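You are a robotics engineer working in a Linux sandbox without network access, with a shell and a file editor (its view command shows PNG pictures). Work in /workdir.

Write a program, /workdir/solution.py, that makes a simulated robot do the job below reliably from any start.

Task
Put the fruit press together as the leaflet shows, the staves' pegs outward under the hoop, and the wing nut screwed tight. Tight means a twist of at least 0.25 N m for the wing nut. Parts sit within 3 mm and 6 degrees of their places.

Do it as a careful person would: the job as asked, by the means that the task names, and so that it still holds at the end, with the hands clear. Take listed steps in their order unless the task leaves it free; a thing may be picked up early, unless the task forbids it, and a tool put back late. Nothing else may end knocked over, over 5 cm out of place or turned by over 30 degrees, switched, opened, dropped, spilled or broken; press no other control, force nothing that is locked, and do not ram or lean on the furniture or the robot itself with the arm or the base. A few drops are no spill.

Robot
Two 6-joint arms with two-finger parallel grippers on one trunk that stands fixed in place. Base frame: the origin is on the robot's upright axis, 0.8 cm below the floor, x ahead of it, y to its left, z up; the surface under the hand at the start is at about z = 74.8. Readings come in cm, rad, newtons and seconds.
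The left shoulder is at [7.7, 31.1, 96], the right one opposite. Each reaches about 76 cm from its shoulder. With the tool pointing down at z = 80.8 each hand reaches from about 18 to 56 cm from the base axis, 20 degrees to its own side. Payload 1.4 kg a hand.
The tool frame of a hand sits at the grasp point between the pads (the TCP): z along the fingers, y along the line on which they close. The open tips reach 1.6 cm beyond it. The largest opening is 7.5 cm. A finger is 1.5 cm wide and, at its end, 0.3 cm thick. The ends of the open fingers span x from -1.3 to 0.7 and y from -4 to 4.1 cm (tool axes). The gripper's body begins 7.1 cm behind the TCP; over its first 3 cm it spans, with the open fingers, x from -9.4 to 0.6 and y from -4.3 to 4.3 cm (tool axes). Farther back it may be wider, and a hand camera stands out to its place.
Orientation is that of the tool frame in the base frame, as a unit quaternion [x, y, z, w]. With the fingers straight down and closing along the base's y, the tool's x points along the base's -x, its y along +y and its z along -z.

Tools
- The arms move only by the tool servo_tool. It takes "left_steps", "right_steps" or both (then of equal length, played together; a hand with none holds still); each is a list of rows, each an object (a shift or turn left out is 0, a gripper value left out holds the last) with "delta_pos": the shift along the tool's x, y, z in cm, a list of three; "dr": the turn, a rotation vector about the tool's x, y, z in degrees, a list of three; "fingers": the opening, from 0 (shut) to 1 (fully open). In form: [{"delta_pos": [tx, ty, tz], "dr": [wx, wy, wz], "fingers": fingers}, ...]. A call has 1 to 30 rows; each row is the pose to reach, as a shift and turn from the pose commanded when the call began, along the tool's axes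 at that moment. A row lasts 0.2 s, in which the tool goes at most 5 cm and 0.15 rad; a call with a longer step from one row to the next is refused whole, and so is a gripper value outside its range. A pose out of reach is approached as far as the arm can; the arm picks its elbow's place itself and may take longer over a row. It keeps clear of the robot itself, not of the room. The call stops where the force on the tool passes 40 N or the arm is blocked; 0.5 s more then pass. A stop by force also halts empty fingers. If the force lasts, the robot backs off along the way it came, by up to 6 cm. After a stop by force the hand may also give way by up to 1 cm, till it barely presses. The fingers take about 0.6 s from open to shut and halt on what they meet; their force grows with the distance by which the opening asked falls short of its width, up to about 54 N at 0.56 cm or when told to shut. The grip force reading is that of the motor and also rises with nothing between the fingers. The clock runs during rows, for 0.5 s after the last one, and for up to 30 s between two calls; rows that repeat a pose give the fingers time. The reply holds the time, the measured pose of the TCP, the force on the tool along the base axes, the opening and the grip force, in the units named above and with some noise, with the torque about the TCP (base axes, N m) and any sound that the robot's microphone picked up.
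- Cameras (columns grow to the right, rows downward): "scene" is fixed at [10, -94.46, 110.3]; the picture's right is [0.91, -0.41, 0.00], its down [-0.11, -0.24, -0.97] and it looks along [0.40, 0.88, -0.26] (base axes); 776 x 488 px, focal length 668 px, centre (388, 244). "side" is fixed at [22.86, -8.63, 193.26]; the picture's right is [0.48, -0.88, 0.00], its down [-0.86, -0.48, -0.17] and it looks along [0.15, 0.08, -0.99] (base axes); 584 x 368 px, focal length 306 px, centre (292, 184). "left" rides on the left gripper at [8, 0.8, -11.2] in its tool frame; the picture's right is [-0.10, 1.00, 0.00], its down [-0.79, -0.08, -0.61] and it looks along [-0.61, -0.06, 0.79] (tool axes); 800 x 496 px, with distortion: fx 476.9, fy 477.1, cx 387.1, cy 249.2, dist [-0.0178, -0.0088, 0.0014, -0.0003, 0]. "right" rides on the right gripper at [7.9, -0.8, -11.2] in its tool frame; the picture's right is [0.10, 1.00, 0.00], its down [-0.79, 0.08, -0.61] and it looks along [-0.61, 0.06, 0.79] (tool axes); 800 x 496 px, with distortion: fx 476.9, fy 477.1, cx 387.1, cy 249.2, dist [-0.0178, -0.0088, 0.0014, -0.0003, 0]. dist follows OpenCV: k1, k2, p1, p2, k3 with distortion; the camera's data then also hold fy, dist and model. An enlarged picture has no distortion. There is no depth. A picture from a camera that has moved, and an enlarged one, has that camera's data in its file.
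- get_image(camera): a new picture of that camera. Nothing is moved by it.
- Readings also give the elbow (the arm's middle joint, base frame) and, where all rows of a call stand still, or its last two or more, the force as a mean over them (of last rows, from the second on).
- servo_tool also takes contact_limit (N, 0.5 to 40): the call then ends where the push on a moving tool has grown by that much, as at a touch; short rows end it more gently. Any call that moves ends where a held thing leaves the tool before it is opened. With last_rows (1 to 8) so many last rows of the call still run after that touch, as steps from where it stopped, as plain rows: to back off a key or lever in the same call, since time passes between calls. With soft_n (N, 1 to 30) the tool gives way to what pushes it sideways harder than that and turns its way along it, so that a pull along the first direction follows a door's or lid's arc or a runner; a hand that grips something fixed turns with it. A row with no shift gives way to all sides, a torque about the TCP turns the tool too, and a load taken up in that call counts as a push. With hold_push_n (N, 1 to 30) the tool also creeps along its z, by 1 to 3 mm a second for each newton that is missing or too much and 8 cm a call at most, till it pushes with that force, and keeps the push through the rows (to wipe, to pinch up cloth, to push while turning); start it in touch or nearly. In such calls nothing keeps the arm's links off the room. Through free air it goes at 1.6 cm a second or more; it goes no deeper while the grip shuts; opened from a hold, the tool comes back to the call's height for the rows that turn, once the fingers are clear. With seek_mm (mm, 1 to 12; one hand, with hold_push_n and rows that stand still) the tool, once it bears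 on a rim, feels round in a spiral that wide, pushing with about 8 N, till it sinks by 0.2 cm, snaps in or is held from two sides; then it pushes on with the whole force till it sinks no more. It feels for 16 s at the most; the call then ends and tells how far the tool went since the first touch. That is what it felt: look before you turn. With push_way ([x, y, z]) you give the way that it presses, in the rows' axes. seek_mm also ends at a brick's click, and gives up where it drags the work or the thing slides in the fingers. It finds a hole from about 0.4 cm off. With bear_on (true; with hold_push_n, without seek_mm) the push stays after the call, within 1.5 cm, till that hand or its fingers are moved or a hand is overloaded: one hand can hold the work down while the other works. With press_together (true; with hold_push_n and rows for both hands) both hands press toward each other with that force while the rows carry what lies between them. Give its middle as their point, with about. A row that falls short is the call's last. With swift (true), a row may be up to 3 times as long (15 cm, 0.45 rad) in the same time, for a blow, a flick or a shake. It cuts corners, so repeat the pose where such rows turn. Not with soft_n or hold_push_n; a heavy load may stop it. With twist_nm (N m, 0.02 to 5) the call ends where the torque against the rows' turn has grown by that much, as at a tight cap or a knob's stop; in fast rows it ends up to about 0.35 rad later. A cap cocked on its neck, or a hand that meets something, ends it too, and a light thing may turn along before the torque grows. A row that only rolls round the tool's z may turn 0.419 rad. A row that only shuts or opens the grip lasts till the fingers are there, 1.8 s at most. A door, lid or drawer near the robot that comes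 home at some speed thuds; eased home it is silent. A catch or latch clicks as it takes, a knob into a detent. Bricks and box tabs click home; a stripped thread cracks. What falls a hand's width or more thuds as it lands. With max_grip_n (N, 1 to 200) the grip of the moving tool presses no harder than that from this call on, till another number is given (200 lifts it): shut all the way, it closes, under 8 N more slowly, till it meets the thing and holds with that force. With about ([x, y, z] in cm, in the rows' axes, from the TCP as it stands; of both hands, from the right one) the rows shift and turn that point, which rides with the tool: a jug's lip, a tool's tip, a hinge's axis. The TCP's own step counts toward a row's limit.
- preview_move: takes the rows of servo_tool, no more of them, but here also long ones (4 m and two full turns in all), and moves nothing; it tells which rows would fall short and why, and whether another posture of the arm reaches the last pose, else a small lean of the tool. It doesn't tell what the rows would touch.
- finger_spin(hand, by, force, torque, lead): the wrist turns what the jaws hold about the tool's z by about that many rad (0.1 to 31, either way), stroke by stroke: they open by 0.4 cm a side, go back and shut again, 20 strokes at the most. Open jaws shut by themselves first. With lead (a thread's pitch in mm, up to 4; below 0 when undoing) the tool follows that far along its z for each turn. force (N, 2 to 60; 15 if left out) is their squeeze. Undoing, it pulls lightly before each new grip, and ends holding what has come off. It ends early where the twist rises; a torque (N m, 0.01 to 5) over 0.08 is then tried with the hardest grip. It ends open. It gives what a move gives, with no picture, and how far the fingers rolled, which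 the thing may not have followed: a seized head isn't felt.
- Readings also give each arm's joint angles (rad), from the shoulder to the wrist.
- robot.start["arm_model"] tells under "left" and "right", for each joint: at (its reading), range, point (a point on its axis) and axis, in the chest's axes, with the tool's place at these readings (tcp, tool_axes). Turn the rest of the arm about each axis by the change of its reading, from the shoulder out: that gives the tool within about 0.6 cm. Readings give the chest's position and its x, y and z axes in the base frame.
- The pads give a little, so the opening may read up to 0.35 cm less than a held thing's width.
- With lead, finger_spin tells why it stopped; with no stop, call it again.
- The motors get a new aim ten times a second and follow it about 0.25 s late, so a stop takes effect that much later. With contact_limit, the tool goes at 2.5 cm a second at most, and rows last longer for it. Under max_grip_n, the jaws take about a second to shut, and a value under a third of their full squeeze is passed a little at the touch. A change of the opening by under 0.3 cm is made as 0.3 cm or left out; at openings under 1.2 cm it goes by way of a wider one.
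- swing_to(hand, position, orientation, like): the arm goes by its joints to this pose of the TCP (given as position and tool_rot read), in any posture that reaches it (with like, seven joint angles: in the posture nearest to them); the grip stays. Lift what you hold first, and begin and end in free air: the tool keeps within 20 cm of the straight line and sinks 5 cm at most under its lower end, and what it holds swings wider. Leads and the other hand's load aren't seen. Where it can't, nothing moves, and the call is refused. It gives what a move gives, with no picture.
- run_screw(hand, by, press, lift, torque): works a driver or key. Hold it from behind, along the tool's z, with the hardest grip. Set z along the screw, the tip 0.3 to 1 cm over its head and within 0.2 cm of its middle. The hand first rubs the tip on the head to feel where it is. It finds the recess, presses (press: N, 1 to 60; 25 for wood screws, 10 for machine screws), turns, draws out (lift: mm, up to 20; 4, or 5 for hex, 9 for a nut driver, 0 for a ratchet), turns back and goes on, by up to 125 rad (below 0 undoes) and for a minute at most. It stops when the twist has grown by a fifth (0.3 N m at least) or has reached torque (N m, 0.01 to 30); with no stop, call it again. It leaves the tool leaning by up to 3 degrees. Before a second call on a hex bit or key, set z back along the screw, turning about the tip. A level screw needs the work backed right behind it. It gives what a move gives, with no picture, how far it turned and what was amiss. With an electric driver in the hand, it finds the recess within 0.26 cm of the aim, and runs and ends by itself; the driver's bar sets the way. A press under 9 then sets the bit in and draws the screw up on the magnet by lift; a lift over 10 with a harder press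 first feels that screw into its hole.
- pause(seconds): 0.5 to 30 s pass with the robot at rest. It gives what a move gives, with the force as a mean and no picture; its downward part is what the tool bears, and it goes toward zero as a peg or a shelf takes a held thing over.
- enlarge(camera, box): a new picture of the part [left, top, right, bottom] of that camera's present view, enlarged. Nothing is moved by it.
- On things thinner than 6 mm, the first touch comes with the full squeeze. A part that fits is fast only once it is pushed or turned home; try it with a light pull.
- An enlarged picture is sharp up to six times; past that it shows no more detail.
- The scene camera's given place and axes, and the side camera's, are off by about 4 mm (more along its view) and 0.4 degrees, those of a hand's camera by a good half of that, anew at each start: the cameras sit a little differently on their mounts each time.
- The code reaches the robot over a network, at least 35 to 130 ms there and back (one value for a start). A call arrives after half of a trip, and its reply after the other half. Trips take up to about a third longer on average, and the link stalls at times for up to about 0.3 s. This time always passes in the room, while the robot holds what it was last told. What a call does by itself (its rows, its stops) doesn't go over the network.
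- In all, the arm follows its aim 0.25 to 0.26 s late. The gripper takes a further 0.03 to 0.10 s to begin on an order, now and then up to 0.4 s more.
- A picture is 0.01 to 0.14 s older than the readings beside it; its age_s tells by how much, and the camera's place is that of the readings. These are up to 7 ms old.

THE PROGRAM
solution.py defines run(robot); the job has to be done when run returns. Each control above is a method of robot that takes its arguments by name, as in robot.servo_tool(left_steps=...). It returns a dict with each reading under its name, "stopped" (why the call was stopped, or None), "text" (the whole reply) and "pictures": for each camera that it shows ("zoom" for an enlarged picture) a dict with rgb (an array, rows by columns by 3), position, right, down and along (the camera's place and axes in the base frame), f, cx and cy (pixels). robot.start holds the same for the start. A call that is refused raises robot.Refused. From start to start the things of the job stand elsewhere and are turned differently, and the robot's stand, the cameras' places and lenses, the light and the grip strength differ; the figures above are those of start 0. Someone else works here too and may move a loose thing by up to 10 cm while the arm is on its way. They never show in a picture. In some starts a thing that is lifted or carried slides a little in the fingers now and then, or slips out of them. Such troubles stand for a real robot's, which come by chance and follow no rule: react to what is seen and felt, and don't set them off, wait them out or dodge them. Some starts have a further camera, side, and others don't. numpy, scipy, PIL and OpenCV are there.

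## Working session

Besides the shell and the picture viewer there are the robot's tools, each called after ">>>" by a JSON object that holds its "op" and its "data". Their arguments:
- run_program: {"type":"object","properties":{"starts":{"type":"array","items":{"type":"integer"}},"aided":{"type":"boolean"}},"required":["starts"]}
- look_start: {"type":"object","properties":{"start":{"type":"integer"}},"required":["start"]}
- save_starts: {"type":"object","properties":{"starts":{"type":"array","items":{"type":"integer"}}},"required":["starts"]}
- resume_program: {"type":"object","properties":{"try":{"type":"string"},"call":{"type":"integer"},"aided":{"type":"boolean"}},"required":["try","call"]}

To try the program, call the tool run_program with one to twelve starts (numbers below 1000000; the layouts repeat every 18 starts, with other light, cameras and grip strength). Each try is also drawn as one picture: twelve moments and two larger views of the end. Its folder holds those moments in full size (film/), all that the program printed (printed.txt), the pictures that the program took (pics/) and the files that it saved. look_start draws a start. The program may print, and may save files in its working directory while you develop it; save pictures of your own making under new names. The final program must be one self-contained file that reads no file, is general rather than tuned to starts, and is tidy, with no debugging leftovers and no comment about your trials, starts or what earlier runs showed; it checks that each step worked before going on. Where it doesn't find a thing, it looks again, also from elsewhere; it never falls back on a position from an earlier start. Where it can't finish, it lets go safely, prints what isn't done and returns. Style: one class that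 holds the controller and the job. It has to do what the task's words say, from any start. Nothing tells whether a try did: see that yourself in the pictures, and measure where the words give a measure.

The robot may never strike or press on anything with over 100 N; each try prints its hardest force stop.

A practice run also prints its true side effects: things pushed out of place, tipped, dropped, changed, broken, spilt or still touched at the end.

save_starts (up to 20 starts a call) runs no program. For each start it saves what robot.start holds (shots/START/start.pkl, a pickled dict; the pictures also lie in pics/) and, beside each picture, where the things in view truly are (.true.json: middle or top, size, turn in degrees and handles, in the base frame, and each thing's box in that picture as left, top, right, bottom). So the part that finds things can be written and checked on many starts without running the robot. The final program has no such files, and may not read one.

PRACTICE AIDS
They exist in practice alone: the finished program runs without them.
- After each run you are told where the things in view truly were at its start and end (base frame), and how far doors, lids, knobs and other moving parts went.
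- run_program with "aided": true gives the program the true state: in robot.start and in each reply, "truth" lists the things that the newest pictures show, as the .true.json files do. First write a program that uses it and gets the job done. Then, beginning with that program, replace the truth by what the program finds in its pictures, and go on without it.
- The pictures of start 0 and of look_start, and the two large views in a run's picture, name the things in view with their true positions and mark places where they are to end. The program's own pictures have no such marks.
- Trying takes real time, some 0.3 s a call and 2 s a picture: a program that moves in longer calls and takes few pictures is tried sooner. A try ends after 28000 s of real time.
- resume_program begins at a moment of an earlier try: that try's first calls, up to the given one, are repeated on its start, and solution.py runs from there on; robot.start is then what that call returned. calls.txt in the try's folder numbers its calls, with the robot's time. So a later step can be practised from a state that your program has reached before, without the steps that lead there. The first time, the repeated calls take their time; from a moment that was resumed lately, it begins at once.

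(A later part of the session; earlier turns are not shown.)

```bash
cd /workdir && cat src/j_hands.py
```

```text
    # ------------------------------------------------------------ handling

    def opening(self, arm, thing, grip, gap):
        return self.openings(arm, thing, over(thing.pose), grip[None], gap,
                             self.scenery(thing, *self.arms))[0][0]

    def settle(self, arm, tool, point, tolerance, tries=5):
        """Corrects the arm until a point (tool axes) is where it would be with this tool pose."""
        for _ in range(tries):
            miss = apply(arm.pose, point) - apply(tool, point)
            self.note("   settle", miss.round(2), round(apart(arm.pose, tool)[1] / DEG, 1), level=2)  # DEV
            if length(miss * (1, 1, 0.6)) < tolerance and apart(arm.pose, tool)[1] < 0.03:
                return True
            if not self.follow(arm, self.line(arm, tool), pace=0.5):
                break
        return False

    def watch(self, arm, thing, spread, helpers=False):
        """Looks at a part that may have moved by about so much. Tells whether it was seen."""
        about = PAD if thing is arm.load else None
        self.loosen(thing, spread, about)
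        names = [self.other(arm).name, "scene"] * helpers
        views = [self.picture(arm.name)]
        views += [self.close_up(name, thing.pose[:3, 3], 24) for name in names]
        views, fits = [view for view in views if view], []
        for view in views:
            self.observe(view, thing)
            fits += [thing.fit] * bool(thing.fit)
        self.note("  watch", thing.kind.name, np.round([(f.support, f.weight) for f in fits], 2).tolist(), level=2)  # DEV
        weight = sum(fit.weight for fit in fits) + 1e-3
        support = sum(fit.support * fit.weight for fit in fits) / weight
        seen = support > 0.62 or self.refit(thing, views, 4 * np.array(spread), about, support)
        if seen and thing.kind is STAVE and thing is not arm.load:
            self.check_peg(thing, views)
        return seen

    def refit(self, thing, views, spread, about, support):
        """Tries whether a thing that fits badly stands somewhat otherwise than thought."""
        shifts = np.diag(spread) if about is None else lever(thing.local[:3, 3] - about) * spread
        shifts = thing.slopes[:, thing.slot] @ shifts
        self.prepare(views, thing)
        best = try_around(thing.kind, thing.pose, views, shifts)
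        self.note("  refit", thing.kind.name, round(support, 2), round(best.support, 2), (difference(best.pose, thing.pose) * [1, 1, 1, 57, 57, 57]).round(1), level=1)  # DEV
        if best.support > max(FOUND, support + 0.05):
            self.attach(thing, thing.parent, best.pose, 0.25 * spread)
            for view in views:
                self.observe(view, thing)
        return max(support, best.support) > FOUND

    def close_on(self, carry, **options):
        """Shuts the jaws about a part. Gives the tool's aim, or None if it didn't get there."""
        arm, thing = carry.arm, carry.thing
        thing.local, thing.fumbled = thing.local @ carry.twin, thing.fumbled + 1
        self.refresh()
        hover = self.postures(arm, drawn_back(thing.pose @ carry.grip, HOVER))
        if not self.draw_near(arm, hover, min(carry.gap + 1, FULL_GAP)):
            return None
        expected = thing.pose
        if not self.watch(arm, thing, SHIFT) and thing.fumbled < 3:
            thing.lost = True
            return None
        if np.dot(apart(thing.pose, expected), (1, 1.5)) > 1.7:
            return None
        tool = thing.pose @ carry.grip
        self.follow(arm, self.line(arm, drawn_back(tool, 3.2), tool), pace=0.3,
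                    gap=self.opening(arm, thing, carry.grip, carry.gap))
        self.settle(arm, tool, PAD, 0.15, 3)
        self.set_gap(arm, 0, **options)
        self.note("  gripped", arm.gap, carry.gap, self.reply[arm.name + "_grasp_force"], level=2)  # DEV
        return tool

    def take(self, carry):
        """Takes hold of a part. Tells whether the hand has it."""
        arm, thing, tool = carry.arm, carry.thing, self.close_on(carry)
        if tool is None:
            return False
        if abs(arm.gap + 0.1 - carry.gap) > 0.4:
            self.set_gap(arm, carry.gap + 1.5)
            self.follow(arm, self.line(arm, drawn_back(tool, HOVER)), pace=0.4)
            self.note("MISSED", thing.kind.name, level=0)  # DEV
            thing.lost = thing.fumbled > 1 or not self.watch(arm, thing, SHIFT + DROP)
            return False
        slip = difference(inverse(tool) @ arm.pose, np.eye(4)) * (1, 0, 1, 0, 1, 0)
        held = arm.pose @ inverse(carry.grip @ nudged(np.eye(4), slip))
        self.attach(thing, arm, held, np.zeros(6))
        self.loosen(thing, [0.15, 0.08, 0.15, 0.015, 0.03, 0.02], PAD)
        arm.load, thing.fumbled = thing, 0
        return True

    def holding(self, arm, carry):
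        """Tells whether the part is still in the jaws; if not, it has to be looked for."""
        if arm.load and arm.gap < carry.gap - 0.55:
            self.note("SLIPPED", arm.load.kind.name, arm.load.pose[:3, 3].round(1), level=0)  # DEV
            self.attach(arm.load, None, arm.load.pose, np.ones(6))
            arm.load.lost, arm.load = True, None
        return arm.load is not None

    def bring(self, arm, frames, **options):
        """Moves the held part through poses."""
        return self.follow(arm, self.line(arm, *(frames @ inverse(arm.load.local))), **options)

    def release(self, carry, parent):
        """Lets go, draws back and looks how the part stands."""
        arm, thing = carry.arm, carry.thing
        self.relax(arm)
        opening = self.opening(arm, thing, inverse(thing.local), carry.gap)
        self.attach(thing, parent, thing.pose, DROP / 2)
        arm.load = None
        self.set_gap(arm, opening)
        self.follow(arm, self.line(arm, drawn_back(arm.pose, HOVER)), pace=0.35)
        for part in self.things:
            if part.parent is parent is self.pan:
                self.loosen(part, DROP / 5)
                part.leeway = min(part.leeway + 0.07, 1.05)
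        thing.lost = not self.watch(arm, thing, DROP, parent is not None)

    def fetch(self, carry):
        """Picks a part up and brings it over its site. Tells whether it is there, in the hand."""
        arm, thing = carry.arm, carry.thing
        if not self.take(carry):
            return False
        before = thing.local  # DEV
        self.follow(arm, self.line(arm, raised(arm.pose, self.lift_for(thing))), pace=0.4, rest=0)
        arrived = False
        for _ in range(4):
            if not self.holding(arm, carry):
                return False
            self.watch(arm, thing, SLIDE)
            self.note("  in hand", (difference(thing.local, before) * [1, 1, 1, 57, 57, 57]).round(2))  # DEV
            if arrived:
                break
            arrived = self.approach(arm, self.postures(arm, carry.site[0] @ inverse(thing.local)))
        if self.pan.unseen:
            self.watch(arm, thing, SLIDE / 2, helpers=True)
        if self.pan.unseen > 1:
            self.find_lost()
        elif arrived:
            return True
        self.put_aside(arm)
        return False

    def lift_for(self, thing):
        """How far a part has to rise before it is free to travel."""
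        x, y, z = (inverse(self.pan.pose) @ thing.pose)[:3, 3]
        return max(HOVER, SPINDLE_TOP + 3.5 - z) if np.hypot(x, y) < 1 else HOVER

    def in_the_way(self, thing, moves):
        """The things that a thing would come close to if it slid through these moves."""
        def close(other):
            points = moved(inverse(moves @ thing.pose)[:, None] @ other.pose, other.kind.outline)
            return distance_to(thing.kind.blocks, points).min() < (1.5 if other.kind.mass else 0.5)

        return [other for other in self.known()
                if other is not thing and other.parent is None and close(other)]

    def can_slide(self, thing, moves):
        """Tells whether a part on the table has a free way and stays well on the table."""
        inside_edge = self.table[cell_of((moves[-1] @ thing.pose)[:3, 3])[:2]]
        return inside_edge > 6 and not self.in_the_way(thing, moves[1:])

    def finger_path(self, arm, thing, push):
        """The postures that lead the shut fingers' tip along a push, or None."""
        away = unit((thing.pose[:3, 3] - self.foot(arm)) * (1, 1, 0))
        tips = [push.tips[0] + 5 * UP - 2 * away, *push.tips, push.tips[-1] + 5 * UP - 2 * away]
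        hands = [turn(heading(away) + swerve) @ turn(np.pi - slant, Y) @ raised(turn(roll), -1.5)
                 for swerve in (-0.3, 0, 0.3) for slant in np.arange(0, 1.3, 0.1)
                 for roll in circle(12)]
        paths = self.postures(arm, np.array([[pose(tip) @ hand for tip in tips] for hand in hands]))
        options, others = [], self.scenery(thing, *self.arms)
        for path in paths[slack(arm.chain, paths).min(1) > 0.04]:
            before, after = (self.clearance(arm, path, 0, [altered(thing, pose=frame)])
                             for frame in (thing.pose, push.moves[-1] @ thing.pose))
            if min(before[:2].min(), self.clearance(arm, path, 0, others).min()) > 0.4:
                height = (self.tools(arm, path[2]) @ HAND_CORNERS[2:].T)[2].min()
                options.append((before[2] + after[-3] + 0.05 * height, path))
        return max(options, key=lambda option: option[0])[1] if options else None

    def poke(self, arm, thing, push, path):
        """Does a push along a path of postures. Tells whether the part was there for it."""
        expected = thing.pose
        if not self.draw_near(arm, path[0], 1.5):
            return False
        thing.lost = not self.watch(arm, thing, SHIFT, thing.parent is self.pan)
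        if thing.lost or apart(thing.pose, expected)[0] > 0.5:
            return False
        self.set_gap(arm, 0.1)
        for part, force in ((path[1:3], 0), (path[2:-2], 1), (path[-2:], 0)):
            arm.force = force * push.force
            done = self.follow(arm, part, pace=0.2, free=False, contact_limit=22)
            self.note("  poked", (arm.pose - self.tools(arm, part[-1]))[:3, 3].round(2), self.reply[arm.name + "_contact_force"])  # DEV
            if not done or apart(arm.pose, self.tools(arm, part[-1]))[0] > 2:
                arm.force = np.zeros(3)
                self.follow(arm, self.line(arm, raised(arm.pose, HOVER)), pace=0.3, free=False)
                break
        return True

    def tow(self, thing):
        """Pinches the near end of a part that no proper grip reaches, and draws it nearer."""
        arm = self.nearer_arm(thing.pose)
        toward = unit((self.foot(arm) - thing.pose[:3, 3]) * (1, 1, 0))
        stand_in = altered(thing, kind=altered(thing.kind, grips=end_grips(thing, toward),
                                               twins=thing.kind.twins[:1]))
        for distance, swerve in itertools.product((11, 7, 4), (0, -0.4, 0.4, -0.8, 0.8)):
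            moves = sliding(distance * rot(swerve * UP) @ toward)
            carry = self.plan(stand_in, [moves[1::2] @ thing.pose], [], thing)
            if np.isfinite(carry.cost) and self.can_slide(thing, moves):
                break
        else:
            return False
        self.note("tow", thing.kind.name, round(carry.cost, 1), carry.text, level=0)  # DEV
        arm = carry.arm
        if self.close_on(altered(carry, thing=thing), max_grip_n=18) is not None:
            path = self.line(arm, raised(moves[-1] @ arm.pose, 0.1))
            self.follow(arm, path, pace=0.25, free=False)
            self.attach(thing, None, moves[-1] @ thing.pose, SHIFT)
            self.set_gap(arm, FULL_GAP, max_grip_n=200)
            self.follow(arm, self.line(arm, raised(arm.pose, HOVER)), pace=0.35)
            self.step_back(arm, thing)
        return True

    def step_back(self, arm, thing):
        """Leaves a part that has been pushed about, so that it can be looked for."""
        self.go_to_best(arm, *self.viewpoints(arm, thing.pose[:3, 3], (33, 39)), gap=FULL_GAP)
        thing.lost = True

    def nudge(self, thing):
        """Pushes a part that no hand can grip, so that it comes to lie better."""
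        arm, expected = self.nearer_arm(thing.pose), thing.pose
        away = unit((expected[:3, 3] - self.foot(arm)) * (1, 1, 0))
        pushes = [*pulls(thing, -away)]
        if not (among(thing.kind, (DISC, PLATE)) and upright(thing)):
            pushes += swivels(thing)

        def awkwardness(push):
            frame = pose(2 * away) @ push.moves[-1] @ expected
            sites = np.array([over(frame @ twin) for twin in thing.kind.twins])
            return (min(self.reach_costs(arm, sites, thing.kind.grips).min(), 9)
                    + 0.15 * abs(length(frame[:3, 3] - self.foot(arm)) - 41)
                    + 0.6 * length(push.force) + max(thing.fumbled - 3, 0) * self.chance.random())

        thing.fumbled += 1
        for push in sorted(pushes, key=awkwardness):
            path = self.finger_path(arm, thing, push) if self.can_slide(thing, push.moves) else None
            if path is not None:
                break
        else:
            raise Stuck(f"no hand can get the {thing.kind.name} to its place")
        self.note("nudge", thing.kind.name, difference(push.moves[-1] @ expected, expected).round(1), path[2].round(2), level=0)  # DEV
        if self.poke(arm, thing, push, path):
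            self.attach(thing, None, push.moves[-1] @ thing.pose, SHIFT)
            self.step_back(arm, thing)

    def put_down(self, carry):
        arm, goal = carry.arm, carry.site[-1]
        self.bring(arm, np.array([raised(goal, 0.8)]), pace=0.35, rest=0)
        self.bring(arm, np.array([raised(goal, -0.3)]), pace=0.15, free=False)
        self.release(carry, None)

    def put_aside(self, arm):
        """Puts what a hand holds on a free spot of the table, at worst as it hangs in the jaws."""
        thing = arm.load
        self.note("PUT ASIDE", thing.kind.name, level=0)  # DEV
        grips = SimpleNamespace(tools=inverse(thing.local)[None], costs=np.zeros(1))
        lowest = max(apply(thing.local, thing.kind.outline)[:, 2].max(), 2)
        obstacles = self.scenery(thing, *self.arms)
        for rests in (None, [raised(FLIPS[0] @ thing.local, lowest)]):
            sites = np.reshape(self.free_sites(thing, rests=rests), (-1, 3, 4, 4))
            costs = self.reach_costs(arm, sites, grips)[:, 0]
            for site in sites[np.argsort(costs)[:np.isfinite(costs).sum()]]:
                room = self.openings(arm, thing, site, grips.tools, arm.gap, obstacles)[1]
                if room > 0 and self.approach(arm, self.postures(arm, site[0] @ grips.tools[0])):
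                    thing.fumbled += 1
                    self.put_down(
                        SimpleNamespace(arm=arm, thing=thing, site=site, gap=arm.gap + 0.1))
                    return
        raise Stuck(f"there is no free way for the {thing.kind.name}")

    def nearest(self, thing, seat):
        """The pose of a part in a seat, the way round in which it now is."""
        frames = self.pan.pose @ seat.local @ thing.kind.twins
        return frames[apart(frames, thing.pose)[1].argmin()]

    def offset(self, thing, seat):
        """The step from a seat to a part, in the pan's axes."""
        return difference(*(inverse(self.pan.pose) @ [thing.pose, self.nearest(thing, seat)]))

    def press_home(self, arm, seat):
        """Pushes the held part down from the mouth of its seat. Tells how far it is short."""
        for push in (0, 3, 6):
            arm.force = -push * UP
            self.bring(arm, raised(self.nearest(arm.load, seat), -0.35)[None], pace=0.2, free=False)
            self.note("  down", push, (self.offset(arm.load, seat) * [1, 1, 1, 57, 57, 57]).round(2), self.reply[arm.name + "_contact_force"])  # DEV
            short = self.offset(arm.load, seat)[2]
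            if short < 0.2:
                break
        arm.force = np.zeros(3)
        return short

    def centre(self, arm, seat):
        """Shifts a held part to the middle of a loose seat. The hoop tilts the staves with it."""
        part, staves = arm.load, [*filter(self.in_pan, self.of_kind(STAVE))]
        for _ in range(4):
            for stave in staves:
                self.loosen(stave, [0, 0, 0, 0.02, 0.02, 0], apply(stave.local, -4.5 * UP))
            self.watch(arm, part, SLIDE / 2, helpers=True)
            self.note("  centre", (self.offset(part, seat) * [1, 1, 1, 57, 57, 57]).round(2), self.reply[arm.name + "_contact_force"])  # DEV
            shift = (self.nearest(part, seat) - part.pose)[:3, 3] * (1, 1, 0)
            if length(shift) < 0.11:
                break
            self.settle(arm, pose((1.3 if staves else 1) * shift) @ arm.pose, PAD, 0.08, 3)
            self.loosen(arm.play, 2 * PLAY)

    def insert(self, carry, seat):
        """Lowers the held part into its seat, anew where it lands on a rim. Tells if it is in."""
        arm, thing = carry.arm, carry.thing
        aim = np.zeros(3)

        def at(height):
            return self.pan.pose @ pose(aim + height * UP) @ seat.local

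        site = self.site_of(seat, self.pan.pose)
        self.bring(arm, np.array([site[1], at(seat.depth + 0.6)]), pace=0.3)
        for attempt in range(10):
            if not self.holding(arm, carry):
                return False
            self.watch(arm, thing, SLIDE / 2, helpers=True)
            if attempt:
                self.bring(arm, np.array([at(seat.depth + 0.9)]), pace=0.3)
            tip = apply(thing.local, -UP * thing.kind.rests[0][2, 3])
            self.settle(arm, at(seat.depth + 0.4) @ inverse(thing.local), tip, 0.08, 4)
            hover = self.offset(thing, seat)  # DEV
            self.bring(arm, np.array([at(seat.depth - 0.9)]), pace=0.12, free=False)
            miss = self.offset(thing, seat)[:3]
            self.note("  try", attempt, "aim", aim[:2].round(2), "hover", hover[:3].round(2), "->", (self.offset(thing, seat) * [1, 1, 1, 57, 57, 57]).round(2), self.reply[arm.name + "_contact_force"])  # DEV
            if miss[2] < seat.depth - 0.4 and self.press_home(arm, seat) < seat.drop:
                if among(seat.kind, (BLOCK, HOOP)):
                    self.centre(arm, seat)
                return True
            aim = (0.4 * (aim - miss) + 0.015 * attempt * self.chance.normal(size=3)) * (1, 1, 0)
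        self.bring(arm, site[1::-1], pace=0.3)
        if self.holding(arm, carry):
            self.put_aside(arm)
        return False
```

```bash
cd /workdir && cat src/f_state.py src/h_find.py
```

```text
class Press:
    """The controller and the job."""

    # ------------------------------------------------------------ what is known

    def __init__(self, robot):
        self.robot, self.reply = robot, robot.start
        self.chance = np.random.default_rng(0)
        self.nodes, self.things, self.cameras = [], [], {}
        self.doubt = np.zeros((0, 0))
        self.chest = pose(robot.start["chest position"], np.array(robot.start["chest axes"]).T)
        self.arms = [self.make_arm("left", -1), self.make_arm("right", 1)]
        for name, picture in robot.start["pictures"].items():
            if name not in self.cameras:
                self.cameras[name] = self.add(raised(camera_pose(picture), -TABLE_HEIGHT), None,
                                              [0.6] * 3 + [0.008] * 3)
            camera = self.cameras[name]
            camera.table = camera.green = greenest(make_view(picture).image)
        heights = [node.slot.start + 2 for node in self.nodes
                   if node.parent is None and node.local.ndim == 2]
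        self.doubt[np.ix_(heights, heights)] += 0.8 ** 2
        self.trunk = SimpleNamespace(pose=self.arms[0].base.local, kind=make_kind(
            "trunk", BLACK, [box(*TRUNK, BLACK)], [block(*np.add(TRUNK, both(1)))], spacing=5))
        for kind in ON_THE_TABLE:
            self.things.append(self.add(np.eye(4), None, np.ones(6), kind=kind, lost=True, fit=None,
                                        unseen=0, fumbled=0, mended=0, peg=0, leeway=0.72))
        self.pan, self.table = self.things[0], np.zeros(CELLS[:2])
        self.middle = (CORNER + CELL * CELLS / 2) * (1, 1, 0)
        self.space = self.middle + FIRST_SPACE
        self.read(robot.start)

    def make_arm(self, name, side):
        """An arm, with the ways in which it may truly stand otherwise than it reads."""
        start = self.robot.start
        chain = make_chain(start["arm_model"][name])
        arm = SimpleNamespace(
            name=name, side=side, chain=chain, joints=chain.at, command=chain.at, in_step=True,
            gap=-1.0, load=None, links=[], force=np.zeros(3), friction=np.outer((-1, 1), FRICTION),
            base=self.add(raised(self.chest, -TABLE_HEIGHT), None,
                          [0.8, 0.5, 0.5, 0.008, 0.015, 0.008]),
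            offsets=self.add(np.zeros(6), None, [0.012] * 3 + [0.045] * 3),
            flex=self.add(np.array([0, 0.04, 0.1, 0.4, 0.5, 0]) * DEG, None,
                          np.array([0.001, 0.04, 0.08, 0.3, 0.4, 0.1]) * DEG),
            play=self.add(np.zeros(6), None, PLAY))
        for link, begin, end, radius in chain.rods:
            span = -0.8 * radius, length(end - begin) + 0.8 * radius
            kind = make_kind("link", BLACK, [lathe([(radius, z) for z in span], 8, BLACK)],
                             [column(radius, span)], spacing=3)
            arm.links.append(SimpleNamespace(kind=kind, link=link,
                                             local=facing(begin, end - begin, (0.3, 0.5, 0.8))))
        mount = inverse(self.reading(start, name)) @ camera_pose(start["pictures"][name])
        arm.camera = self.cameras[name] = self.add(mount, arm, [0.2] * 3 + [0.004] * 3)
        return arm

    def add(self, local, parent, spread, **more):
        """Adds six unknowns to the filter: a pose against a parent, or a plain vector."""
        first = len(self.doubt)
        node = SimpleNamespace(local=local, parent=parent, slot=slice(first, first + 6), **more)
        self.nodes.append(node)
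        self.doubt = np.pad(self.doubt, (0, 6))
        self.loosen(node, spread)
        return node

    def loosen(self, node, spread, about=None):
        """Allows that a node has moved by about so much; it turns about a point of its parent."""
        shifts = np.diag(spread) if about is None else lever(node.local[:3, 3] - about) * spread
        self.doubt[node.slot, node.slot] += shifts @ shifts.T

    def attach(self, thing, parent, frame, spread):
        """Starts afresh on a thing: it is at frame and moves with parent."""
        self.doubt[thing.slot], self.doubt[:, thing.slot] = 0, 0
        thing.parent, thing.unseen = parent, 0
        thing.local = frame if parent is None else inverse(parent.pose) @ frame
        self.loosen(thing, spread)
        self.locate(thing)

    def locate(self, node):
        """Works out a node's pose, and how that depends on the unknowns."""
        frame, node.slopes = np.eye(4), np.zeros((6, len(self.doubt)))
        if node.parent is not None:
            frame = node.parent.pose
            node.slopes = lever(frame[:3, :3] @ node.local[:3, 3]) @ node.parent.slopes
        node.slopes[:, node.slot] = np.kron(np.eye(2), frame[:3, :3])
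        node.pose = frame @ node.local

    def bend(self, arm, joints):
        """By how much the joints truly stand beyond their readings."""
        flex = arm.flex.local * weight_torques(arm.chain, joints)
        return arm.offsets.local + arm.play.local + flex

    def refresh(self):
        for arm in self.arms:
            self.locate(arm.base)
            base, joints = arm.base.pose, arm.joints + self.bend(arm, arm.joints)
            moves = base @ link_moves(arm.chain, joints)
            arm.pose = moves[5] @ arm.chain.tool
            for link in arm.links:
                link.pose = moves[link.link] @ link.local
            by_joint = np.kron(np.eye(2), base[:3, :3]) @ jacobian(arm.chain, joints)
            arm.slopes = lever(arm.pose[:3, 3] - base[:3, 3]) @ arm.base.slopes
            arm.slopes[:, arm.offsets.slot] = arm.slopes[:, arm.play.slot] = by_joint
            arm.slopes[:, arm.flex.slot] = by_joint * weight_torques(arm.chain, arm.joints)
        for node in [*self.cameras.values(), *self.things]:
            self.locate(node)

    @staticmethod
    def reading(reply, name):
        return pose(reply[name + "_position"],
                    Rotation.from_quat(reply[name + "_tool_rot"]).as_matrix())

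    def read(self, reply):
        """Takes over the readings of a reply."""
        self.reply = reply
        for arm in self.arms:
            joints = backward(arm.chain, inverse(self.chest) @ self.reading(reply, arm.name))
            kept, arm.joints = np.exp(-np.abs(joints - arm.joints).max() / 0.6), joints
            arm.play.local = arm.play.local * kept
            self.doubt[arm.play.slot] *= kept
            self.doubt[:, arm.play.slot] *= kept
            self.loosen(arm.play, PLAY * np.sqrt(1 - kept ** 2))
            if abs(reply[arm.name + "_width"] - arm.gap) > 0.015:
                arm.gap = reply[arm.name + "_width"]
                arm.kind = SimpleNamespace(shape=gripper_shape(arm.gap, arm.side), size=15,
                                           blocks=HAND_BLOCKS)
        self.refresh()

    def of_kind(self, kind):
        return [thing for thing in self.things if thing.kind is kind]

    def known(self):
        """The things whose places are known."""
        return [thing for thing in self.things
                if not thing.lost and not (thing.parent is self.pan and self.pan.lost)]

    def scenery(self, *left_out):
        """All that may stand in the way, the robot included."""
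        things = self.known() + [self.trunk]
        things += [body for arm in self.arms if not among(arm, left_out)
                   for body in [arm] + arm.links]
        return [thing for thing in things if not among(thing, left_out)]

    # ------------------------------------------------------------ seeing

    def in_front_of(self, camera, *left_out):
        return self.scenery(camera.parent, *left_out) + [camera.parent] * bool(camera.parent)

    def view_of(self, name, picture):
        view, camera = make_view(picture), self.cameras[name]
        tone = table_tone(view.image, camera.green)
        if tone is not None:
            camera.table = tone
        return self.posed(altered(view, camera=camera, table=camera.table, reply=self.reply))

    def posed(self, view):
        """Notes in a view where its camera and the robot's links are."""
        view.pose = view.camera.pose
        view.robot = [altered(body) for body in self.in_front_of(view.camera, *self.things)]
        return view

    def picture(self, name):
        return self.view_of(name, self.robot.get_image(camera=name)["pictures"][name])

    def close_up(self, name, point, height):
        """An enlarged view, some cm high, about a point; None where the camera can't see that."""
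        whole = self.robot.start["pictures"][name]
        size = np.array(whole["rgb"].shape[1::-1])
        lens = SimpleNamespace(pose=self.cameras[name].pose, f=whole["f"], size=size,
                               centre=np.array([whole["cx"], whole["cy"]]))
        pixel, depth = project(lens, point)
        if depth < 5 or not inside(lens, pixel):
            return None
        half = size * np.clip(height * lens.f / depth / size[1], 1 / 6, 0.9) / 2
        middle = np.clip(pixel, half, size - half)
        window = np.rint(np.r_[middle - half, middle + half]).astype(int).tolist()
        return self.view_of(name, self.robot.enlarge(camera=name, box=window)["pictures"]["zoom"])

    def draw(self, view, *left_out):
        view.pose = view.camera.pose
        return render(view, self.in_front_of(view.camera, *left_out), blank(view))

    def against(self, thing, camera):
        """The doubt about a thing's pose against a camera, and how it is tied to the unknowns."""
        slopes = thing.slopes - lever(thing.pose[:3, 3] - camera.pose[:3, 3]) @ camera.slopes
        ties = self.doubt @ slopes.T
        return slopes @ ties + np.diag([1e-4] * 3 + [1e-7] * 3), ties

    def match(self, view, thing, edges):
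        """Fits a thing's edges in a view, as far off as the filter allows."""
        view.pose = view.camera.pose
        doubt, ties = self.against(thing, view.camera)
        return altered(fit_edges(view, thing.pose, edges, doubt), doubt=doubt, ties=ties)

    def learn(self, fit):
        """The filter's update for a fit."""
        gain = fit.ties @ inverse(np.eye(6) + fit.information @ fit.doubt)
        change, settled = gain @ fit.pull, gain @ fit.information @ fit.ties.T
        self.doubt -= (settled + settled.T) / 2
        for node in self.nodes:
            step = change[node.slot]
            node.local = nudged(node.local, step) if node.local.ndim == 2 else node.local + step
        self.refresh()

    def observe(self, view, last=None):
        """Learns from all that shows in a view. Each thing gets its fit, or None if hidden."""
        for rough in (True, True, False):
            drawing, fits = self.draw(view), []
            shown = [(thing, visible_edges(view, drawing, thing)) for thing in self.known()]
            shown.sort(key=lambda pair: (pair[0] is last, -len(pair[1].points)))
            before = self.doubt.copy()
            for thing, edges in shown:
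                thing.fit = self.match(view, thing, edges) if len(edges.points) > 20 else None
                if thing.fit and thing.fit.support > FOUND:
                    self.learn(thing.fit)
                    fits.append(length(thing.fit.step[:3]) + 4 * length(thing.fit.step[3:]))
            if not rough or max(fits, default=0) < 0.5:
                break
            self.doubt += 0.15 * (before - self.doubt)
        for thing, _ in shown:
            if thing.fit and thing.fit.weight > 0.15:
                thing.unseen = thing.unseen + 1 if thing.fit.support < 0.3 else 0
        self.posed(view)
        self.note("   fits", [(t.kind.name[:3], round(float(t.fit.support), 2), round(float(t.fit.weight), 2)) for t, _ in shown if t.fit and t.parent is None and (t is self.pan or t.fit.support < 0.5)], level=3)  # DEV
        self.debug(view)  # DEV

    # ------------------------------------------------------------ finding

    def prepare(self, views, *left_out):
        """Draws into views all that is known, so that a search attends to the rest."""
        known = [thing for thing in self.known()
                 if not among(thing, left_out) and not among(thing.parent, left_out)]
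        for view in views:
            view.drawing = render(view, view.robot + known, blank(view))

    def laden(self, kind):
        """A kind as it now looks: the pan with the parts that ride in it."""
        riders = [part for part in self.things if part.parent is self.pan and not part.lost]
        return altered(kind, riders=riders) if kind is PAN else kind

    def likely_poses(self, kind, views, stances, count):
        """Where the colours in prepared views speak for a kind, in one of some stances."""
        top = np.nanmin([np.max([apply(stance, kind.outline)[:, 2] for stance in stances]) + 1, 16])
        volume = volume_of(kind.stuff, views, self.table > -12, top)
        return guesses_for(kind, volume, stances, count)

    def guesses(self, kind, views, frames, spread):
        """Fits of a kind that begin at some frames, each to the views that show it best."""
        guesses = []
        for frame in frames:
            near = [guess.views for guess in guesses if apart(guess.pose, frame)[0] < 3]
            near.append(best_views(SimpleNamespace(kind=kind, pose=frame), views, 5))
            guesses.append(try_out(self.laden(kind), frame, near[0], np.diag(spread)))
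        return sorted(guesses, key=lambda guess: -guess.merit)

    def search(self, kind, views, anyhow=False):
        """Looks in views for the lost things of a kind, upright on the table or lying anyhow."""
        lost = [thing for thing in self.of_kind(kind) if thing.lost]
        if not lost:
            return
        self.prepare(views)
        wanted, stances = len(lost), turned_round(kind.rests[:None if anyhow else 1], kind.size)
        guesses = self.guesses(kind, views, self.likely_poses(kind, views, stances, 3 * wanted + 6),
                               [0.7, 0.7, 0.3, 0.02, 0.02, min(0.25, 1.2 / kind.size)])
        if anyhow:
            hunches = [thing.pose @ turn(angle) for thing in lost if thing.parent
                       for angle in circle(16 if kind is NUT else 2)]
            guesses += self.guesses(kind, views, hunches, 1.5 * DROP + SHIFT * (0, 0, 0, 0, 0, 3))
            frames = self.likely_poses(kind, views, ANYHOW, 3 * wanted + 20)
            frames += [thing.pose for thing in lost]
            guesses += [altered(guess, merit=0.85 * guess.merit)
                        for guess in self.guesses(kind, views, frames, [0.6] * 3 + [0.15] * 3)]
        for guess in sorted(guesses, key=lambda guess: -guess.merit):
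            self.note("  guess", kind.name, guess.pose[:3, 3].round(1), round(heading(guess.pose[:, 0]) / DEG), guess.pose[2, :3].round(1), round(guess.support, 2), round(guess.merit, 2), guess.spread[3, 3], level=2) if lost and guess.support > 0.45 else None  # DEV
            if lost and 0.38 < guess.support < 0.7 and self.has_room(guess):
                rivals = [try_around(guess.kind, guess.pose, guess.views, guess.spread)]
                rivals += [try_out(guess.kind, rivals[0].pose @ flip, guess.views, guess.spread)
                           for flip in FLIPS if anyhow]
                guess = max(rivals, key=lambda rival: rival.merit)
                self.note("  guess better", kind.name, guess.pose[:3, 3].round(1), round(heading(guess.pose[:, 0]) / DEG), guess.pose[2, :3].round(1), round(guess.support, 2), round(guess.merit, 2), level=2)  # DEV
            if lost and guess.support > FOUND and guess.merit > 0.08 and self.has_room(guess):
                thing = lost.pop(np.argmin([apart(thing.pose, guess.pose)[0] for thing in lost]))
                self.attach(thing, self.pan if self.in_pan(guess) else None, guess.pose,
                            guess.spread.diagonal() / 2)
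                thing.lost, thing.peg = False, 0
                thing.support = guess.support, guess.merit  # DEV
        if len(lost) < wanted:
            self.refresh()
            self.search(kind, views, anyhow)

    def doubled(self, thing):
        return any(other is not thing and not other.lost and apart(thing.pose, other.pose)[0] < 1.8
                   for other in self.of_kind(thing.kind))

    def has_room(self, guess):
        others = self.scenery(*self.arms)
        sunk = apply(guess.pose, guess.kind.outline)[:, 2].min() < -0.8
        return not (sunk or self.doubled(guess) or any(overlaps(guess, other) for other in others))

    def turns_of(self, thing, views, count):
        """Fits of a thing turned to some directions, beginning with its present one."""
        self.prepare(views, thing)
        views = best_views(thing, views, 8 // count + 5)
        spread = np.diag([0.3, 0.3, 0.2, 0.02, 0.02, 0.15])
        return [try_out(self.laden(thing.kind), thing.pose @ turn(angle), views, spread)
                for angle in circle(count)]

    def check_spout(self, views):
        """Tells from views which way the pan's spout points."""
        pan, best = self.pan, max(self.turns_of(self.pan, views, 16), key=lambda guess: guess.merit)
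        pan.local = pan.local @ turn(heading((inverse(pan.pose) @ best.pose)[:, 0]))
        self.loosen(pan, [0, 0, 0, 0, 0, 0.05])
        self.refresh()

    def check_peg(self, stave, views):
        """Weighs up on which side views show a stave's peg, and corrects its pose if need be."""
        own, other = self.turns_of(stave, views, 2)
        stave.peg = min(stave.peg, 1) + own.peg - other.peg
        self.note("  peg", round(own.peg, 2), round(other.peg, 2), round(stave.peg, 2), level=int(stave.peg > 0))  # DEV
        if stave.peg < 0:
            stave.local, stave.peg = stave.local @ turn(np.pi), -stave.peg
            self.refresh()

    def find_fingers(self, arm, view):
        """Learns from the fingers' outline how a camera sits on its hand."""
        edges = visible_edges(view, self.draw(view), arm)
        keep = ~edges.own.all(1) & (edges.points[:, 2] > -4.6)
        fit = self.match(view, arm, altered(edges, **{
            key: getattr(edges, key)[keep] for key in ("points", "across", "stuffs", "own")}))
        self.note("  fingers", arm.name, round(fit.support, 2), arm.camera.local[:3, 3].round(2), level=2)  # DEV
        if fit.support > FOUND:
            self.learn(fit)

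    def find_pan(self, view):
        """Finds the pan in a view, however far off it was thought to be. Tells if it is known."""
        pan = self.pan
        self.observe(view)
        if not pan.lost and (not pan.fit or pan.fit.support > 0.65):
            return True
        self.prepare([view], pan)
        frames = self.likely_poses(PAN, [view], turned_round(PAN.rests, 5), 9)
        guesses = self.guesses(PAN, [view], frames, [1, 1, 0.7, 0.05, 0.05, 0.25])[:2]
        guesses = [try_around(guess.kind, guess.pose, [view], guess.spread) for guess in guesses]
        guess = max(guesses, key=lambda guess: guess.merit, default=None)
        self.note("  pan guess", guess and (guess.pose[:3, 3].round(1), round(guess.support, 2)), pan.pose[:3, 3].round(1))  # DEV
        if guess and guess.support > FOUND:
            if pan.lost:
                place = pose(guess.pose[:3, 3] * (1, 1, 0))
                self.attach(pan, None, place, [3, 3, 0.01, 0.001, 0.001, 0])
                pan.lost = False
            self.take_over(view, guess.pose)
            self.observe(view)
        return not pan.lost

    def take_over(self, view, frame):
        """Learns that a view shows the pan at frame: the camera is off, or the pan has moved."""
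        pan, rough = self.pan, np.diag([4.0] * 3 + [0] * 3)
        step = np.r_[frame[:3, 3] - pan.pose[:3, 3], 0, 0, 0]
        doubt, _ = self.against(pan, view.camera)
        if step @ np.linalg.solve(np.eye(6) + rough @ doubt, rough @ step) > 12:
            self.loosen(pan, [5, 5, 0, 0, 0, 0])
        pan.local = pan.local @ turn((heading((inverse(pan.pose) @ frame)[:, 0]) + np.pi / 8)
                                     % (np.pi / 4) - np.pi / 8)
        self.loosen(pan, [0, 0, 0, 0, 0, 0.15])
        doubt, ties = self.against(pan, view.camera)
        self.learn(SimpleNamespace(information=rough, pull=rough @ step, doubt=doubt, ties=ties))

    def pan_moved(self):
        """Follows the pan with the cameras in the room. Tells whether it has been moved."""
        place = self.pan.pose
        for view in self.from_outside([place[:3, 3]]):
            self.find_pan(view)
        return apart(self.pan.pose, place)[0] > 1.5

    def circle_round(self, arm, point, count):
        """Views of a point from several postures, one after the other."""
        self.park(self.other(arm))
        earlier = []
        for _ in range(count):
            yield self.look(arm, point, earlier)
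            earlier.append(arm.joints)

    def sweep(self, arm, earlier=()):
        """Views of an arm's half of the table, each of what the views before it show least."""
        self.park(self.other(arm))
        spots = SPOTS + 4 * UP
        ahead, aside, _ = np.moveaxis(spots - self.middle, -1, 0)
        wanted = (np.abs(ahead + 2) < 24) & (np.abs(arm.side * aside + 30) < 30)
        wanted = 4.0 * wanted * (spots[..., 0] > 16)
        for _ in range(12):
            self.prepare(earlier)
            wanted = np.maximum(wanted - sum(in_sight(view, spots)[1] for view in earlier), 0)
            lack = ndimage.gaussian_filter(wanted ** 2, 6 / CELL, mode="constant")
            if lack.max() < 0.5:
                break
            spot = spots.reshape(-1, 3)[lack.argmax()]
            wanted -= 0.5 * (length(spots - spot) < 8)
            earlier = [self.look(arm, spot + self.chance.uniform(-2, 2, 3), [arm.joints])]
            self.note("  sweep", arm.name, spot[:2].round(), lack.max().round(1), level=2)  # DEV
            yield from earlier

    def from_outside(self, points):
        """Views of points by the cameras that stand in the room."""
        for name in sorted(self.cameras.keys() - {arm.name for arm in self.arms}):
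            yield from filter(None, (self.close_up(name, point, 32) for point in points))

    def observed(self, views):
        result = []
        for view in views:
            self.observe(view)
            result.append(view)
        return result

    def review(self, views):
        """Goes over views again, for the sake of the things that were found in them."""
        now = self.reply
        for view in views:
            self.read(view.reply)
            self.observe(view)
        self.read(now)

    def overview(self):
        for arm in self.arms:
            self.park(arm)
        return self.observed(self.from_outside([self.middle + (0, y, 4) for y in (0, -32, 32)]))

    def survey(self):
        """Learns the arms' errors on the pan, then finds all other things."""
        pan, start = self.pan, self.robot.start["pictures"]
        for arm in self.arms:
            self.find_fingers(arm, self.view_of(arm.name, start[arm.name]))
        first = (self.view_of(name, start[name]) for name in ("scene", "side") if name in start)
        if not any(map(self.find_pan, itertools.chain(first, *map(self.sweep, self.arms)))):
            raise Stuck("the pan can't be found")
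        self.middle, views = pan.pose[:3, 3], []
        self.space = self.middle + FIRST_SPACE
        for arm in self.arms[::-1]:
            for view in self.circle_round(arm, apply(pan.pose, UP * 4), 5):
                if self.pan_moved():
                    views.clear()
                self.find_fingers(arm, view)
                self.find_pan(view)
                if not views:
                    self.check_spout([view])
                views.append(view)
        for arm in self.arms:
            views += self.observed(self.sweep(arm, views))
        views += self.overview()
        self.check_spout(views)
        self.review(views)
        self.prepare(views)
        self.table = table_top(views)
        self.keep("survey", views)  # DEV
        for kind in (RACK, LEAFLET, STAVE, DRILLED, BLOCK, PLATE, HOOP, DISC, NUT, RACK):
            self.search(kind, views)
        self.review(views)
        for stave in self.of_kind(STAVE):
            self.check_peg(stave, views)
        edges = SPOTS[0, self.table[cell_of(self.middle)[0]] > -1, 1]
        self.space[0, 1:] = min(self.space[0, 1], *edges), -0.4
        self.space[1, 1] = max(self.space[1, 1], *edges)

    def find_lost(self):
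        """Finds the parts that aren't where they were thought. Tells whether there were any."""
        parts = [thing for thing in self.things if len(thing.kind.grips.gaps)]
        for part in parts:
            steady = part.parent is None or part.parent is self.pan and not self.pan.unseen
            part.lost |= steady and (part.unseen > 1 + bool(part.parent) or self.doubled(part))
        lost = [part for part in parts if part.lost]
        for part in lost:
            if part.lost:
                self.find_again(part)
        return bool(lost)

    def find_again(self, thing):
        """Looks for a lost part around its last place, then from elsewhere and all over."""
        kind, arm = thing.kind, self.nearer_arm(thing.pose)
        point, views = thing.pose[:3, 3] * (1, 1, 0.3), []
        self.note("LOOK FOR", kind.name, point.round(), thing.unseen, level=0)  # DEV
        tours = [self.circle_round(arm, point, 3), self.circle_round(self.other(arm), point, 2)]
        for tour in tours * bool(point.any()) + [self.sweep(arm), self.sweep(self.other(arm))]:
            views += self.observed(tour) + self.observed(self.from_outside([point]))
            self.keep("look", views)  # DEV
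            sought = [part for part in self.of_kind(kind) if part.lost]
            self.search(kind, views, anyhow=kind is not PAN)
            for part in sought:
                if not part.lost:
                    self.review(best_views(part, views, 4))
                    if kind is STAVE:
                        self.check_peg(part, views)
                    elif kind is PAN:
                        self.check_spout(views)
            if not thing.lost:
                self.note("  found", thing.pose[:3, 3].round(1), thing.pose[2, :3].round(2), np.round(thing.support, 2), level=0)  # DEV
                return
        raise Stuck(f"a {kind.name} can't be found")
```

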